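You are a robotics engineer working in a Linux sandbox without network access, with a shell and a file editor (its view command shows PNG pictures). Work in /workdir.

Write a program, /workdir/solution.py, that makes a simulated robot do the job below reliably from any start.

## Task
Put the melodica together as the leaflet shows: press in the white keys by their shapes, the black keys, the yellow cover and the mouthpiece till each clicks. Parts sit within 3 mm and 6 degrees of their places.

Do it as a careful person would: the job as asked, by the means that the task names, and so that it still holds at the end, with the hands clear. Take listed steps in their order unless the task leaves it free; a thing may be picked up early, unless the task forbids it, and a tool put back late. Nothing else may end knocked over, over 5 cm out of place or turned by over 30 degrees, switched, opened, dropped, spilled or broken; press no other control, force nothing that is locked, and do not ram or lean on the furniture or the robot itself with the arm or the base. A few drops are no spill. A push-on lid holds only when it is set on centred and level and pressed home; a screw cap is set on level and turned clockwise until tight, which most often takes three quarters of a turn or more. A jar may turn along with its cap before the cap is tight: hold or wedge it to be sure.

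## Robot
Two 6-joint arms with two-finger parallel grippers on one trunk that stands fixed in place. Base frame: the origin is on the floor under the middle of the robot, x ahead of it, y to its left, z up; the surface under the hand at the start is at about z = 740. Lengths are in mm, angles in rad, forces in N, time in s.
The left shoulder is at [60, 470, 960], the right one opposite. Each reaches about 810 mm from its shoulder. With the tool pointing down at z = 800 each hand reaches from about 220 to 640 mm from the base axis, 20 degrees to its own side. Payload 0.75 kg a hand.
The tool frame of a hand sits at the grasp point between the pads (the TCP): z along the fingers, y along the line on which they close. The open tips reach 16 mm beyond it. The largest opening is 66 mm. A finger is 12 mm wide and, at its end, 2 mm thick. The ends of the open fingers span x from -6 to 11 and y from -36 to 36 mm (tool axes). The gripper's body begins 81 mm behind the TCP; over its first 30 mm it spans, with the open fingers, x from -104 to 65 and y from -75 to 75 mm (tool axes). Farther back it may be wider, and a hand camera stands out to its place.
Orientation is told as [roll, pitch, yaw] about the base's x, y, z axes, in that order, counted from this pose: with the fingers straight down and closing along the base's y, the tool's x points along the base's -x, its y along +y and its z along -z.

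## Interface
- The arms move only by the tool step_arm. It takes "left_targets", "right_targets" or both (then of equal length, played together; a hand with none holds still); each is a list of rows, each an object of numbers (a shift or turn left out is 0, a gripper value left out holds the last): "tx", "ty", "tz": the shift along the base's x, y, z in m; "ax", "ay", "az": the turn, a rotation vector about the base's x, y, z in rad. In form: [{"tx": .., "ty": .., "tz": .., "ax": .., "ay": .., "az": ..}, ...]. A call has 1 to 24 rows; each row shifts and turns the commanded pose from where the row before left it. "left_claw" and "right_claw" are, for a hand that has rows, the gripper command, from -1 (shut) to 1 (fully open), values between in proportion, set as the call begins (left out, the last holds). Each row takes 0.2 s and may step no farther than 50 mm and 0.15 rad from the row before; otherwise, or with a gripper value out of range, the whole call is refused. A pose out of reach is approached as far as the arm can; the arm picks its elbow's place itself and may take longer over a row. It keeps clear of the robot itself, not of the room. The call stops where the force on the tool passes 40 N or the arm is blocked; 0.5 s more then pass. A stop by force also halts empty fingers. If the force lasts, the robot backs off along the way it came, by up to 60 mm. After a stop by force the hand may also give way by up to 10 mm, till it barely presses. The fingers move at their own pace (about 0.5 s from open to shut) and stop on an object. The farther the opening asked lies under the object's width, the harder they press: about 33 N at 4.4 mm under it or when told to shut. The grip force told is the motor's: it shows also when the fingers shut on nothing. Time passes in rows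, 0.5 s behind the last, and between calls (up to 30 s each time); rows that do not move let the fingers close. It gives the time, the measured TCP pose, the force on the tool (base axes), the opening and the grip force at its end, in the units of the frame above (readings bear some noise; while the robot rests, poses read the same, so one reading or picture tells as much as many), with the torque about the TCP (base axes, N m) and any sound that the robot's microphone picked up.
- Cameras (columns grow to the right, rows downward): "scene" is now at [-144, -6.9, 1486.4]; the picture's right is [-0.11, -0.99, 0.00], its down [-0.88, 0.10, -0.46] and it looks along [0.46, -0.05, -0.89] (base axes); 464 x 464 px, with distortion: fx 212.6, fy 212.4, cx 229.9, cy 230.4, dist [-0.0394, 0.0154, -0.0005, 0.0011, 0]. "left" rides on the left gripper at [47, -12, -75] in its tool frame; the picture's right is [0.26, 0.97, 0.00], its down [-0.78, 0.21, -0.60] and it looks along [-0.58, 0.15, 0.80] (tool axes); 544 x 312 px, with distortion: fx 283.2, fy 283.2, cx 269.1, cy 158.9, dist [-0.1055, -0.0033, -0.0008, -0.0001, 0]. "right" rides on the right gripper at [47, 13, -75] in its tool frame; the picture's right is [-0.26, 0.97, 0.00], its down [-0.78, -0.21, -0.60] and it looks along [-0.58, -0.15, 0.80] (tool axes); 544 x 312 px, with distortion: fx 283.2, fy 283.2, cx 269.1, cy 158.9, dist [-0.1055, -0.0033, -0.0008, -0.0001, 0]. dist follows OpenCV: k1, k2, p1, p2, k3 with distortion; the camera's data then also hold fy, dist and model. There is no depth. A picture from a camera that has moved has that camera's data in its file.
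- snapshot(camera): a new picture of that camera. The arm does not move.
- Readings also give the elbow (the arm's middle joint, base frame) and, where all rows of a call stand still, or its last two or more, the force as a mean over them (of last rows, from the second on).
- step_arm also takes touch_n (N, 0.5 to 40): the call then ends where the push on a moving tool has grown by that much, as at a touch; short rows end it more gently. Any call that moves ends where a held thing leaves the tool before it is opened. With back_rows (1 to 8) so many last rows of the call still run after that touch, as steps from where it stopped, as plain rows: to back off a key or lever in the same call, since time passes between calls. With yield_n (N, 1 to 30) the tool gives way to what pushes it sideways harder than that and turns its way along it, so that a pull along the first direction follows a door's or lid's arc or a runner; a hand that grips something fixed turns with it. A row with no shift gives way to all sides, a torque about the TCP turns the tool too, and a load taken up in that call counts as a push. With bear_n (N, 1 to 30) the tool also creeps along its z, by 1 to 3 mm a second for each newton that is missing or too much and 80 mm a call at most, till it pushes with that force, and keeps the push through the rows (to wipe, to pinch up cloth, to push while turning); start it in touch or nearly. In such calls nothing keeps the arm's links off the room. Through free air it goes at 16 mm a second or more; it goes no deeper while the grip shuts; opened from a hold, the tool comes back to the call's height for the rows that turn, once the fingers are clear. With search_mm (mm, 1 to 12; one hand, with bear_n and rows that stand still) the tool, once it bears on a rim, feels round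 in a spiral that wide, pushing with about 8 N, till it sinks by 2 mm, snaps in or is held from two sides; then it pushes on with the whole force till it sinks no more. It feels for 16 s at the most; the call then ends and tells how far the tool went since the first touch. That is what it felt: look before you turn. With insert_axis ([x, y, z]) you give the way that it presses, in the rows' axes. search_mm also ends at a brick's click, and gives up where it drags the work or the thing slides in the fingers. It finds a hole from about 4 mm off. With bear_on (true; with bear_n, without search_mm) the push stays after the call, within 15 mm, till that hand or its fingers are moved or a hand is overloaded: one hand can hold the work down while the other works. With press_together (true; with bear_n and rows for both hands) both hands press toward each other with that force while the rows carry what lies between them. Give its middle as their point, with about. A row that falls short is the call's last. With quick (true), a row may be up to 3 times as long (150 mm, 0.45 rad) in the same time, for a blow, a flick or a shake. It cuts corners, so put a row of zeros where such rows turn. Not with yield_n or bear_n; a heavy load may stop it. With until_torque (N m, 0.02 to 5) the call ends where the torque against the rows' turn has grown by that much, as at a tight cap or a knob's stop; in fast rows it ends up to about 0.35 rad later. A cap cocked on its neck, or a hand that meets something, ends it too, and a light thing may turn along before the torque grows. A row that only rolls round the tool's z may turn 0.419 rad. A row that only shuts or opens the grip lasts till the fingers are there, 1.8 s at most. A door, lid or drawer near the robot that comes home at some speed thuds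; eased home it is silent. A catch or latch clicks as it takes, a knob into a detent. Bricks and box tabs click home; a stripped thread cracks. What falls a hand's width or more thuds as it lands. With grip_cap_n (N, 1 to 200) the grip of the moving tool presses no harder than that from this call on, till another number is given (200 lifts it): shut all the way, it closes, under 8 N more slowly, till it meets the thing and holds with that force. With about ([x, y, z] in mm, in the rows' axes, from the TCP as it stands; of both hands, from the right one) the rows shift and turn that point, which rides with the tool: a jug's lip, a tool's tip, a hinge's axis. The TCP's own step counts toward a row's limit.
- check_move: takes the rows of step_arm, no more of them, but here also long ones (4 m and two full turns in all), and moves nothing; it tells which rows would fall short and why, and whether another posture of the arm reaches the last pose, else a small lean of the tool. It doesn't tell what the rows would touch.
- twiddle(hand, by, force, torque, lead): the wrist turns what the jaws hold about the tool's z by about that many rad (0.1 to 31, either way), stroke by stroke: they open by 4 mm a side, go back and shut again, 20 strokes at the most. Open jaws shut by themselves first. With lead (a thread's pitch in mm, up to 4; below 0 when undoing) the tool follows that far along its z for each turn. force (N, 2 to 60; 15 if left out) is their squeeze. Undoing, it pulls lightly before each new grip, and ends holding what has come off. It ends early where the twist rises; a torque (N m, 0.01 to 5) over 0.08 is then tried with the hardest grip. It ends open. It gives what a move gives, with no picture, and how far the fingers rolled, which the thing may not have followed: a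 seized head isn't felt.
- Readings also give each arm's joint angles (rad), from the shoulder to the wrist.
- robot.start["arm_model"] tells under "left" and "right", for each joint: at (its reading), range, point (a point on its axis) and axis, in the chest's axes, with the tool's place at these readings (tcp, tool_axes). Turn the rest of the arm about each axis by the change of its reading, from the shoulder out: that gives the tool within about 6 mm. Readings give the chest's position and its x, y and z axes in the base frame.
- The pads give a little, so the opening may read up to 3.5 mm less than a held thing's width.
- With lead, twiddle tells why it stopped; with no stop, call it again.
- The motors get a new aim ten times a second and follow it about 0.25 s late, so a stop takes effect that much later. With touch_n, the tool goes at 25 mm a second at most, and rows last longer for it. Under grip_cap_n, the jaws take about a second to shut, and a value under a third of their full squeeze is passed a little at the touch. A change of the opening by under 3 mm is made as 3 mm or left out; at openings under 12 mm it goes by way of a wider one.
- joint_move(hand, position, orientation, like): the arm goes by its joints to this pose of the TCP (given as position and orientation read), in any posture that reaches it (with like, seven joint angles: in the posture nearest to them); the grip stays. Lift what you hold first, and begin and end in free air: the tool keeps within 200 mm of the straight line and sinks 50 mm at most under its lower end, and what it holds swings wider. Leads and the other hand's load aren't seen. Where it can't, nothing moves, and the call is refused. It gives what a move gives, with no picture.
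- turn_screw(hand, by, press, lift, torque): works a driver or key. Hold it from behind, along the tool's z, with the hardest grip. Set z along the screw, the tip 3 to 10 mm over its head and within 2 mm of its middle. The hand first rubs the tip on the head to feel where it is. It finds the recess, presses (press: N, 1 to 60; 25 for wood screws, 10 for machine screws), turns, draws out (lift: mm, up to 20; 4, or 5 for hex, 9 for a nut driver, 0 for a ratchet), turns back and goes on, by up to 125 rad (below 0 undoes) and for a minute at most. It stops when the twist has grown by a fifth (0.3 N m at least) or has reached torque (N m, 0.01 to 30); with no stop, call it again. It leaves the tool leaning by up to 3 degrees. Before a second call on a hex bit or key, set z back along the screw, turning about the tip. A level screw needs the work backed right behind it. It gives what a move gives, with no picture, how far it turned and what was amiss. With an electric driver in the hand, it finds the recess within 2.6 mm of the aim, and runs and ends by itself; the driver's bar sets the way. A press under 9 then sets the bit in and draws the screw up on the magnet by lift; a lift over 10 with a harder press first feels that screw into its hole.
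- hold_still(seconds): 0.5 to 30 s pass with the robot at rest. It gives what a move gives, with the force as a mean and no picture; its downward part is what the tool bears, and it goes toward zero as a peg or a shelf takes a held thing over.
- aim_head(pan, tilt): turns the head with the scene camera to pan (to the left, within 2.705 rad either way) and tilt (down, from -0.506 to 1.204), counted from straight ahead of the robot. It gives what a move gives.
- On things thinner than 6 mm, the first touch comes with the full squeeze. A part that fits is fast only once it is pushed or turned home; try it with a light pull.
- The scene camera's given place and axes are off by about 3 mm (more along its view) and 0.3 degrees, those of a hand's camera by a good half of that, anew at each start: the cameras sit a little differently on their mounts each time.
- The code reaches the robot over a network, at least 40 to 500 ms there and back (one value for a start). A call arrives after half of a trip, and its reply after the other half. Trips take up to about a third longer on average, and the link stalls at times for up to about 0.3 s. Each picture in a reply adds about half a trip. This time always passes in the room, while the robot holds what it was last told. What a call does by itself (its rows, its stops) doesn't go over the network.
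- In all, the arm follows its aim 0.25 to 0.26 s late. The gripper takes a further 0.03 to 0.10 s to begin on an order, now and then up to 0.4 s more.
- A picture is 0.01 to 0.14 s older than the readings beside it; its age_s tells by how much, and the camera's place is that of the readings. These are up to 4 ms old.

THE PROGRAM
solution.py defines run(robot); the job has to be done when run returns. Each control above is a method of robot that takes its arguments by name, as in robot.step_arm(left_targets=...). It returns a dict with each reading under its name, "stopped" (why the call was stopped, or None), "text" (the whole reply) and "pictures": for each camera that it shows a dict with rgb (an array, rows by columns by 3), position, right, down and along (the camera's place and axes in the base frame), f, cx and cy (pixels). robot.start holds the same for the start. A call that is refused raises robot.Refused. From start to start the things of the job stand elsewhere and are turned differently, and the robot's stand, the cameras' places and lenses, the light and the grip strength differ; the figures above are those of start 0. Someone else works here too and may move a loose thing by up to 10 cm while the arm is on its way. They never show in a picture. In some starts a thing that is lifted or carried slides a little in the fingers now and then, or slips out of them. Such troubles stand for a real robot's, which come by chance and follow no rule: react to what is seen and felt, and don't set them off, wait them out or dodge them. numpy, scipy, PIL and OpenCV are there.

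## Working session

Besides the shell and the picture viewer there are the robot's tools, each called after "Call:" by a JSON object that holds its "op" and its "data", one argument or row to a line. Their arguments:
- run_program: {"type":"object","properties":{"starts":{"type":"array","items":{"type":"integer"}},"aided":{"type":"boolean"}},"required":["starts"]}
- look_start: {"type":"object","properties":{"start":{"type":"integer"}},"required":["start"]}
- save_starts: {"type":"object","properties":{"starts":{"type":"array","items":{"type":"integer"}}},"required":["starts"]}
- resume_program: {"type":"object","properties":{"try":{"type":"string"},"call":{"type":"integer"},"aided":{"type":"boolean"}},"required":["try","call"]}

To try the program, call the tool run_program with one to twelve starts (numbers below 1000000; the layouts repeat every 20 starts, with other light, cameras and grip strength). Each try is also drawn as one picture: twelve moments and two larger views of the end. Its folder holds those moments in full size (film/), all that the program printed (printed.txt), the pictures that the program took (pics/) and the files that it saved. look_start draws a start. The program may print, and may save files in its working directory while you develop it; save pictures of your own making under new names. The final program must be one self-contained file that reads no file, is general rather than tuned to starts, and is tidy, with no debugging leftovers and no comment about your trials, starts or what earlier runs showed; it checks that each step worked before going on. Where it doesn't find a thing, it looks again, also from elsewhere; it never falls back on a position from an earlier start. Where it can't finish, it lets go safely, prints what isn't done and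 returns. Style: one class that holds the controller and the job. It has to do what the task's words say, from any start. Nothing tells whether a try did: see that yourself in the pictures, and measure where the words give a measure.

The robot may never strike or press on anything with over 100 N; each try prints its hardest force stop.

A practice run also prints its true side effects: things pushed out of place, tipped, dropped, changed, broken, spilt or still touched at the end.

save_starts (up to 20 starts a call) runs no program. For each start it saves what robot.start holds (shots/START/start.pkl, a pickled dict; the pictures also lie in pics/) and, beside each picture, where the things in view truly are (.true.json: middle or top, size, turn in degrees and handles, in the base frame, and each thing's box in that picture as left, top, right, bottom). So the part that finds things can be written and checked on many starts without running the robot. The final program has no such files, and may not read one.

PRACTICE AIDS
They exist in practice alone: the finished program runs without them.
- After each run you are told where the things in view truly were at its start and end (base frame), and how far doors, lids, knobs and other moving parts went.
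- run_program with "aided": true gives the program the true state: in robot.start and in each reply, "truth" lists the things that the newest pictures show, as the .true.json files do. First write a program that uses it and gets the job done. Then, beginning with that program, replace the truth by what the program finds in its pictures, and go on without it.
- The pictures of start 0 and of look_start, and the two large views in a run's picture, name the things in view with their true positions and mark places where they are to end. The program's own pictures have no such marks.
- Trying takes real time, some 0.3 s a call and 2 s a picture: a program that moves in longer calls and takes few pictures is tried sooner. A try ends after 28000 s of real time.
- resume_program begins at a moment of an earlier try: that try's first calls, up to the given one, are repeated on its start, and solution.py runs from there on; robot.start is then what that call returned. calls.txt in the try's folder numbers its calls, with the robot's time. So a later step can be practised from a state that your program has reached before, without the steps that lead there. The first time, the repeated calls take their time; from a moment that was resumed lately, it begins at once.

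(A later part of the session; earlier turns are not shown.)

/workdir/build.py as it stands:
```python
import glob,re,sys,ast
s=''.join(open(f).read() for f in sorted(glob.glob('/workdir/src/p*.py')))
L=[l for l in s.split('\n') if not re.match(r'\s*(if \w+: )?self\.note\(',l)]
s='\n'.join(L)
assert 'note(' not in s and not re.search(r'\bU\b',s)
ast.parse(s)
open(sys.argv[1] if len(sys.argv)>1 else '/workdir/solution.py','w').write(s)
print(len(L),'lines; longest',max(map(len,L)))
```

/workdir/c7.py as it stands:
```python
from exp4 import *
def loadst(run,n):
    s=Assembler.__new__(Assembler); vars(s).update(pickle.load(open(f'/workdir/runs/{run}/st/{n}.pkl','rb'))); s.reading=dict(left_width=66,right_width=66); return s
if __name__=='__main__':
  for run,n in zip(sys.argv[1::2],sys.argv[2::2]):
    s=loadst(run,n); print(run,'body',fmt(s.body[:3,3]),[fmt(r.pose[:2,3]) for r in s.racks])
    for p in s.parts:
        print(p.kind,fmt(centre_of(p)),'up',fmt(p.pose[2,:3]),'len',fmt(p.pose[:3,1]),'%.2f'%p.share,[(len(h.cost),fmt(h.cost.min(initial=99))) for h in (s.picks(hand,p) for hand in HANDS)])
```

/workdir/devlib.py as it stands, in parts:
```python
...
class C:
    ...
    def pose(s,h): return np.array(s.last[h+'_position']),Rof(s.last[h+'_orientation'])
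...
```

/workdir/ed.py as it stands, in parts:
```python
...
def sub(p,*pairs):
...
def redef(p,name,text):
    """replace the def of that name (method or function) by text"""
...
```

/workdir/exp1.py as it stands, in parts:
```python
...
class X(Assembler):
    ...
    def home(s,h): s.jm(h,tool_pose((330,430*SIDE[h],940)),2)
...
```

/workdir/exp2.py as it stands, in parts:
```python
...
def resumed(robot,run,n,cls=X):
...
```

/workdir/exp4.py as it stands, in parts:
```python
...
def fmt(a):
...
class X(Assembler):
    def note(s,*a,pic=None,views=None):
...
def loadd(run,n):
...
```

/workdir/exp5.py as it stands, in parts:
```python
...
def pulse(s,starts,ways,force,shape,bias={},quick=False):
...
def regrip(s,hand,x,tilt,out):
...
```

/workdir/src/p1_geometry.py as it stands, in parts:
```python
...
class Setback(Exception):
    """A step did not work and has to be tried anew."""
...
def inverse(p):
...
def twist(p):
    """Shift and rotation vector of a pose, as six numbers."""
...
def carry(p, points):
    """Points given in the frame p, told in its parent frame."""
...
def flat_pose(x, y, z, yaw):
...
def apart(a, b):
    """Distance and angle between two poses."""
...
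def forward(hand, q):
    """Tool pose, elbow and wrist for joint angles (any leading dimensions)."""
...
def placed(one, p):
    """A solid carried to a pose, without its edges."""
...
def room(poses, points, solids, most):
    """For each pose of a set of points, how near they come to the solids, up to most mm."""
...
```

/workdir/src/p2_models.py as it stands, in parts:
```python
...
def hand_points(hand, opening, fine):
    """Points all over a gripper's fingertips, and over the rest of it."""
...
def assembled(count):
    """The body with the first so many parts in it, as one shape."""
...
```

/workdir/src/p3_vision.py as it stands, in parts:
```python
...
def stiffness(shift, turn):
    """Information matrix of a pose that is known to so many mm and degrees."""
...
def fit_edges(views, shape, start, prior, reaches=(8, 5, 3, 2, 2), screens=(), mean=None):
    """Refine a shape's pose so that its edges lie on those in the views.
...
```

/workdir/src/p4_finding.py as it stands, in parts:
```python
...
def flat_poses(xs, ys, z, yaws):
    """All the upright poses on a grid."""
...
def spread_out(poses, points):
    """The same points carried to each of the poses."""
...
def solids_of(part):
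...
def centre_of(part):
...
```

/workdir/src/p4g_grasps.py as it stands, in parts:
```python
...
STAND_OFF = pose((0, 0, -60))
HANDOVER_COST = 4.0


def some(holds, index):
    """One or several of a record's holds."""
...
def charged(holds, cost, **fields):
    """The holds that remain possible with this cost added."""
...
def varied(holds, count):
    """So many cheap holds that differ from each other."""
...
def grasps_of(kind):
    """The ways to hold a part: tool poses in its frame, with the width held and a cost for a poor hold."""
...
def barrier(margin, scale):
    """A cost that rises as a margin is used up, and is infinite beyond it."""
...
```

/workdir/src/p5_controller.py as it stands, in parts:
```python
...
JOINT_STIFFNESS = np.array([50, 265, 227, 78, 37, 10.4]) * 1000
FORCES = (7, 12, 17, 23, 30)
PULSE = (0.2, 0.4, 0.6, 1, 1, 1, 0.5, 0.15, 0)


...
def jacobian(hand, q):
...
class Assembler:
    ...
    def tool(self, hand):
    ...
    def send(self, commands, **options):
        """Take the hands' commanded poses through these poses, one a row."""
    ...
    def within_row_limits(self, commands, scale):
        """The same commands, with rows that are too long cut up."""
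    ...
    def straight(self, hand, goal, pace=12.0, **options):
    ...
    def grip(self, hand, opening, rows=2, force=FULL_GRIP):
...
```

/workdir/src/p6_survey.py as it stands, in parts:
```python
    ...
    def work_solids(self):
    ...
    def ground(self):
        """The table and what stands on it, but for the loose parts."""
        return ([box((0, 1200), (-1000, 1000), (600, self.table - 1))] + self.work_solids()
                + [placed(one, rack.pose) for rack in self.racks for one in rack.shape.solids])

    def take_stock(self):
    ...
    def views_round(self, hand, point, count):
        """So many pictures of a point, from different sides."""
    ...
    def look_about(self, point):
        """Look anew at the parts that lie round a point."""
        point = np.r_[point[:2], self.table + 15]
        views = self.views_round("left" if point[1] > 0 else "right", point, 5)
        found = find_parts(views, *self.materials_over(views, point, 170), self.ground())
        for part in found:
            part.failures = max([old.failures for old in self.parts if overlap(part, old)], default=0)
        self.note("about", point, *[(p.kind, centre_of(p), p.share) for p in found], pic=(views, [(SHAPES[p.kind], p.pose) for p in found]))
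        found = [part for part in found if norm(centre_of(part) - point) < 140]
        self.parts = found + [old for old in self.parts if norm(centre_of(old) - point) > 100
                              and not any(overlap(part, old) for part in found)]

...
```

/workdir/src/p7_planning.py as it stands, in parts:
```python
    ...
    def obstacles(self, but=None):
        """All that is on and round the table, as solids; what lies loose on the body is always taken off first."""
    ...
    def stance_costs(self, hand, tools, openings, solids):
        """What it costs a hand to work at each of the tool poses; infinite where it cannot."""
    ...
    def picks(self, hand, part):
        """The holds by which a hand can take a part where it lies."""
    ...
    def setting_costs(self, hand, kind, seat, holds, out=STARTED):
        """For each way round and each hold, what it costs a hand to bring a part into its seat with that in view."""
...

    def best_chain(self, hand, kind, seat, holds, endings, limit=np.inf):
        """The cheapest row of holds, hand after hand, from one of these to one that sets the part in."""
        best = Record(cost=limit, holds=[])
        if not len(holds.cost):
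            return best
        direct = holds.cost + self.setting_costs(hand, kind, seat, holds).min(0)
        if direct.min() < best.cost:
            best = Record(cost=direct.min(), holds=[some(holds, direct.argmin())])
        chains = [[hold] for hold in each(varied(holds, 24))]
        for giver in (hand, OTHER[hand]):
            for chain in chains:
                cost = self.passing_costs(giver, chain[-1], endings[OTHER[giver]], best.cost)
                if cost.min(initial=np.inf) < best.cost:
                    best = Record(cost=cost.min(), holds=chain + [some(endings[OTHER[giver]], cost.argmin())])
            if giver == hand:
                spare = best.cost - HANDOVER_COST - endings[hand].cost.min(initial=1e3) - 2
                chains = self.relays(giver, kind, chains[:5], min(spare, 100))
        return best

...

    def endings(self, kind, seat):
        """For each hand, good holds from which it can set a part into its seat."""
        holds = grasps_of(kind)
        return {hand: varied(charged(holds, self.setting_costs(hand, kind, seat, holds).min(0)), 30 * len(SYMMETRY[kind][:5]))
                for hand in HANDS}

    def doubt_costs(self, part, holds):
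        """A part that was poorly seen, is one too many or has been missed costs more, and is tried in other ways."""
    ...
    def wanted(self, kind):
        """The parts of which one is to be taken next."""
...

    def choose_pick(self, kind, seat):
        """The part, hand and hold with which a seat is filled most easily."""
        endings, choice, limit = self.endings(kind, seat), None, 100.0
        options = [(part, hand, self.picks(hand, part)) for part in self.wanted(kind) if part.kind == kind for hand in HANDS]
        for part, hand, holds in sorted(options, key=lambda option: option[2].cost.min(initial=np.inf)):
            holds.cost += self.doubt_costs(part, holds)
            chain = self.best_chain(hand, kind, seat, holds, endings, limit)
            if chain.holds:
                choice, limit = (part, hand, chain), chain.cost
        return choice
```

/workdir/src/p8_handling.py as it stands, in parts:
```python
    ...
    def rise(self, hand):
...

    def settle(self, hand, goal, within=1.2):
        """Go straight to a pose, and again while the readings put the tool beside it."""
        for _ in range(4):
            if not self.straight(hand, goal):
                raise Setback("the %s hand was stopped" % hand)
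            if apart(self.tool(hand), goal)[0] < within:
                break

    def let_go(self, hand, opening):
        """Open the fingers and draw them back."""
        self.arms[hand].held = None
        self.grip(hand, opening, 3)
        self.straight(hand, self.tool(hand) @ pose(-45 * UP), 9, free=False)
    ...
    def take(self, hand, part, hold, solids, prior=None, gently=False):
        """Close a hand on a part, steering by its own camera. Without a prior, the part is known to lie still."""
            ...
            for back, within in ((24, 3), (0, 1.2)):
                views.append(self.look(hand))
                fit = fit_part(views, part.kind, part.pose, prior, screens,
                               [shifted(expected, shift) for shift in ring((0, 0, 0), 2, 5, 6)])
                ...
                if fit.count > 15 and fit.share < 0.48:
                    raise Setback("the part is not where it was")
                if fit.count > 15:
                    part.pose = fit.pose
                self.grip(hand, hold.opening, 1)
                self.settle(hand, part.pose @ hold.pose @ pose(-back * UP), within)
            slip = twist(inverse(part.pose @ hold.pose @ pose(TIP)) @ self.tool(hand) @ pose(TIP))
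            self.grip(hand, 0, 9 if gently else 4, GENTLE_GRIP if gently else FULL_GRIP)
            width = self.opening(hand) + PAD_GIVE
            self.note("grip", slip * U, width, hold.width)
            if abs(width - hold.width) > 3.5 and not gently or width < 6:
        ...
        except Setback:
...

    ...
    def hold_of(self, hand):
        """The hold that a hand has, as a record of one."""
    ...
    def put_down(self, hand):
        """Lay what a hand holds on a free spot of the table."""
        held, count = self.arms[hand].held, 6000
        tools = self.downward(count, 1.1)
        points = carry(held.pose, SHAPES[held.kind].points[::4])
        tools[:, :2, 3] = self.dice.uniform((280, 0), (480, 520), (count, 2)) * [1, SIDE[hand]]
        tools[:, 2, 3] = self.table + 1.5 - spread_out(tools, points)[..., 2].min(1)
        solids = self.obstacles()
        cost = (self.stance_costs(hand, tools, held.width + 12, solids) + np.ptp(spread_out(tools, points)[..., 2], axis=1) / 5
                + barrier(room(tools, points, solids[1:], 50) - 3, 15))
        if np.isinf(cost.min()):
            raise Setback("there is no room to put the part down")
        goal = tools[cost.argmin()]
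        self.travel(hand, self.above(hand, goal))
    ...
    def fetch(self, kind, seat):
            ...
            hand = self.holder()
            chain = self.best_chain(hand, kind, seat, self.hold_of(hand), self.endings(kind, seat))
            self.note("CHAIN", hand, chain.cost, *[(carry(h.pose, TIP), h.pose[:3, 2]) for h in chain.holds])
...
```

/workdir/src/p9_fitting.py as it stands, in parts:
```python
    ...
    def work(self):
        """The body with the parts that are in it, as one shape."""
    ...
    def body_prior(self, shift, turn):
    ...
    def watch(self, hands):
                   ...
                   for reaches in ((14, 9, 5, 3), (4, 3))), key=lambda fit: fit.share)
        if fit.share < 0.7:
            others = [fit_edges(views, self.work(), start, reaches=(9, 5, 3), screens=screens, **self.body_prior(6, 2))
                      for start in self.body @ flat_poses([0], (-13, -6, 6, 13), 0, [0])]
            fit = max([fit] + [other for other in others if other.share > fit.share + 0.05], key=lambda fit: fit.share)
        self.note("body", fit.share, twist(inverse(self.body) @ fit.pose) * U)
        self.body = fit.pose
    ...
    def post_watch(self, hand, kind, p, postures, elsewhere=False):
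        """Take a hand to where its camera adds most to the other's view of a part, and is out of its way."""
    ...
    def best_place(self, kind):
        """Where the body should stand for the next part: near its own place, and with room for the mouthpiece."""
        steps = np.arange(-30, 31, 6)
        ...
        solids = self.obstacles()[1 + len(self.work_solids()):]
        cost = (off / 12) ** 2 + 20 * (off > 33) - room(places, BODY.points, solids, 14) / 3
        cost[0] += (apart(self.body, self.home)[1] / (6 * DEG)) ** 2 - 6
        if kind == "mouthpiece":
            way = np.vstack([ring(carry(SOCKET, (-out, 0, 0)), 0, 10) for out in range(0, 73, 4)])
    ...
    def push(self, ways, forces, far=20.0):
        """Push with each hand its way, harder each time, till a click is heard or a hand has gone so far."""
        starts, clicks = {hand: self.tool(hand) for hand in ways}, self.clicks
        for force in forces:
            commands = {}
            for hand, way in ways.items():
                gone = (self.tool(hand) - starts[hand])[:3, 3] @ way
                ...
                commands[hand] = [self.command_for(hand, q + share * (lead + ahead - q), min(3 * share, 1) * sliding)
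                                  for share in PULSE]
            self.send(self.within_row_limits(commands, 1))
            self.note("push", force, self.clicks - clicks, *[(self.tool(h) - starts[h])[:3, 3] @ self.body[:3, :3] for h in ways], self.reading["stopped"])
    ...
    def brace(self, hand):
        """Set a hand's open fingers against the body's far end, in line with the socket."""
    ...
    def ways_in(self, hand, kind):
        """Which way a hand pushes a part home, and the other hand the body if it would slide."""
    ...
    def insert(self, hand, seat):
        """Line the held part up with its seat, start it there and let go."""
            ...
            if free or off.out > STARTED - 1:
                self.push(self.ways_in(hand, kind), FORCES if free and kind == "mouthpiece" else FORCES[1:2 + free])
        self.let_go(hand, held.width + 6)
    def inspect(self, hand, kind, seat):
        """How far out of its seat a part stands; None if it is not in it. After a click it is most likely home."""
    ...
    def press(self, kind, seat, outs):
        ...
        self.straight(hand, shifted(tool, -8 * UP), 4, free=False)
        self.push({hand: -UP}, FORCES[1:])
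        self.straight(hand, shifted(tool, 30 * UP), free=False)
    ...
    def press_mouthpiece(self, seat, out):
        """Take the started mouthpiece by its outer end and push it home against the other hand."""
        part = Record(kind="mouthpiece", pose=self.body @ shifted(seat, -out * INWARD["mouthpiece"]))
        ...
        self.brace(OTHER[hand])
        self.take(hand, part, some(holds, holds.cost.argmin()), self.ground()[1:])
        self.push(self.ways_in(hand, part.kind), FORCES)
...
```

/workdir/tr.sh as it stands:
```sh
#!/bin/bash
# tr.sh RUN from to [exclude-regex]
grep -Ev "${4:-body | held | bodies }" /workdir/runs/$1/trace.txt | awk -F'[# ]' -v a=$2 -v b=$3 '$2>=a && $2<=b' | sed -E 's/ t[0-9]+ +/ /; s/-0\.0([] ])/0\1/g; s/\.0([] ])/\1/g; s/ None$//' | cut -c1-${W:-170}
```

Call:
{"op": "resume_program", "data": {
  "try": "032_start59",
  "call": 1155
}}

```text
start 59: the program ran to its end; ended at 1898 s after 23 calls; force stops 3, the hardest at 40 N; side effects: melodica mouthpiece is still touched; picture: runs/033_start59/film.png
truly, at the start (base frame, mm): melodica body middle [452.0, 28.0, 758.0], turned -70.0 degrees; white melodica key middle [292.0, -387.0, 758.0], turned -95.0 degrees; white melodica key middle [322.0, -259.0, 758.0], turned -89.0 degrees; white melodica key middle [435.0, -353.0, 758.0], turned -95.0 degrees; white melodica key middle [369.0, -502.0, 750.0], turned -92.0 degrees; white melodica key middle [299.0, -297.0, 758.0], turned -95.0 degrees; white melodica key middle [431.0, -398.0, 758.0], turned -95.0 degrees; white melodica key middle [454.0, -190.0, 750.0], turned 87.0 degrees; white melodica key middle [296.0, -342.0, 758.0], turned -95.0 degrees; white melodica key middle [614.0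, -477.0, 750.0], turned -59.0 degrees; white melodica key middle [439.0, -308.0, 758.0], turned -95.0 degrees; black melodica key middle [310.0, 425.0, 745.0], turned -116.0 degrees; black melodica key middle [426.0, 326.0, 763.0], turned -89.0 degrees; black melodica key middle [427.0, 281.0, 763.0], turned -89.0 degrees; black melodica key middle [428.0, 236.0, 763.0], turned -89.0 degrees; black melodica key middle [538.0, 374.0, 763.0], turned 129.0 degrees
truly, at the end (base frame, mm): melodica body middle [484.0, 3.0, 758.0], turned -70.0 degrees; white melodica key middle [443.0, 91.0, 766.0], turned -70.0 degrees; white melodica key middle [472.0, 11.0, 765.0], turned -70.0 degrees; white melodica key middle [487.0, -30.0, 765.0], turned -70.0 degrees; white melodica key middle [495.0, -50.0, 766.0], turned -70.0 degrees; white melodica key middle [480.0, -9.0, 766.0], turned -70.0 degrees; white melodica key middle [502.0, -70.0, 766.0], turned -70.0 degrees; white melodica key middle [509.0, -90.0, 766.0], turned -70.0 degrees; white melodica key middle [465.0, 31.0, 765.0], turned -70.0 degrees; white melodica key middle [450.0, 71.0, 766.0], turned -70.0 degrees; white melodica key middle [458.0, 51.0, 765.0], turned -70.0 degrees; black melodica key middle [505.0, -12.0, 770.0], turned -70.0 degrees; black melodica key middle [490.0, 29.0, 770.0], turned -70.0 degrees; black melodica key middle [476.0, 69.0, 770.0], turned -70.0 degrees; black melodica key middle [468.0, 89.0, 770.0], turned -70.0 degrees; black melodica key middle [498.0, 9.0, 770.0], turned -70.0 degrees
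hold ([-9.0 0.0 -3.0] [0.5 0.0 -0.9] 4.24)
F 0 0  ([0.4 1.1 1.1] [0.2 -0.2 -0.3] [0.2 -0.5 0.2]) ([0.5 0.3 -0.0] [0.0 -0.1 0.0] [2.3 -8.8 -1.4]) 
F 5 1  ([1.5 1.5 -0.1] [0.1 0.0 -0.1] [-17.4 -5.0 10.0]) ([1.8 1.9 0.9] [0.2 -0.3 0.2] [13.3 -18.9 3.4]) 
F 5 0  ([2.2 1.6 0.3] [0.1 -0.2 -0.1] [0.1 -0.7 0.7]) ([2.4 -0.7 -2.9] [-0.1 0.1 0.2] [-4.4 16.0 -3.0]) 
F 9 1  ([4.0 2.3 -0.2] [0.1 -0.2 0.1] [-20.8 -6.1 10.3]) ([5.0 1.1 -2.5] [0.2 -0.4 0.4] [19.6 -18.7 3.3]) 
F 9 0  ([4.5 1.9 -0.1] [0.1 -0.4 -0.1] [2.3 2.7 -1.6]) ([4.6 0.2 -2.1] [-0.5 -0.2 0.4] [-0.1 0.3 -2.7]) 
F 12 0  ([4.8 2.6 0.2] [0.2 -0.2 -0.1] [2.2 2.1 -0.4]) ([5.1 2.0 -1.8] [0.2 0.1 0.4] [-3.9 16.1 -4.6]) 
F 17 0  ([5.6 2.6 -0.1] [0.1 0.1 0.1] [-1.5 -0.1 1.9]) ([5.4 3.5 -1.5] [0.7 -0.0 1.0] [-1.8 4.8 -0.4]) row 6 (right hand): the arm was blocked (
F 23 0  ([6.2 2.6 -0.1] [0.2 -0.0 -0.1] [-1.9 -0.2 3.3]) ([6.0 2.5 -1.8] [0.9 -0.1 1.0] [-1.2 1.4 -0.4]) row 5 (right hand): the arm was blocked (
F 30 0  ([8.1 1.1 0.6] [0.2 0.1 -0.2] [-2.4 -1.1 2.3]) ([5.2 1.3 -1.7] [0.7 -0.1 1.1] [-0.8 0.5 -1.2]) row 5 (right hand): the arm was blocked (
```

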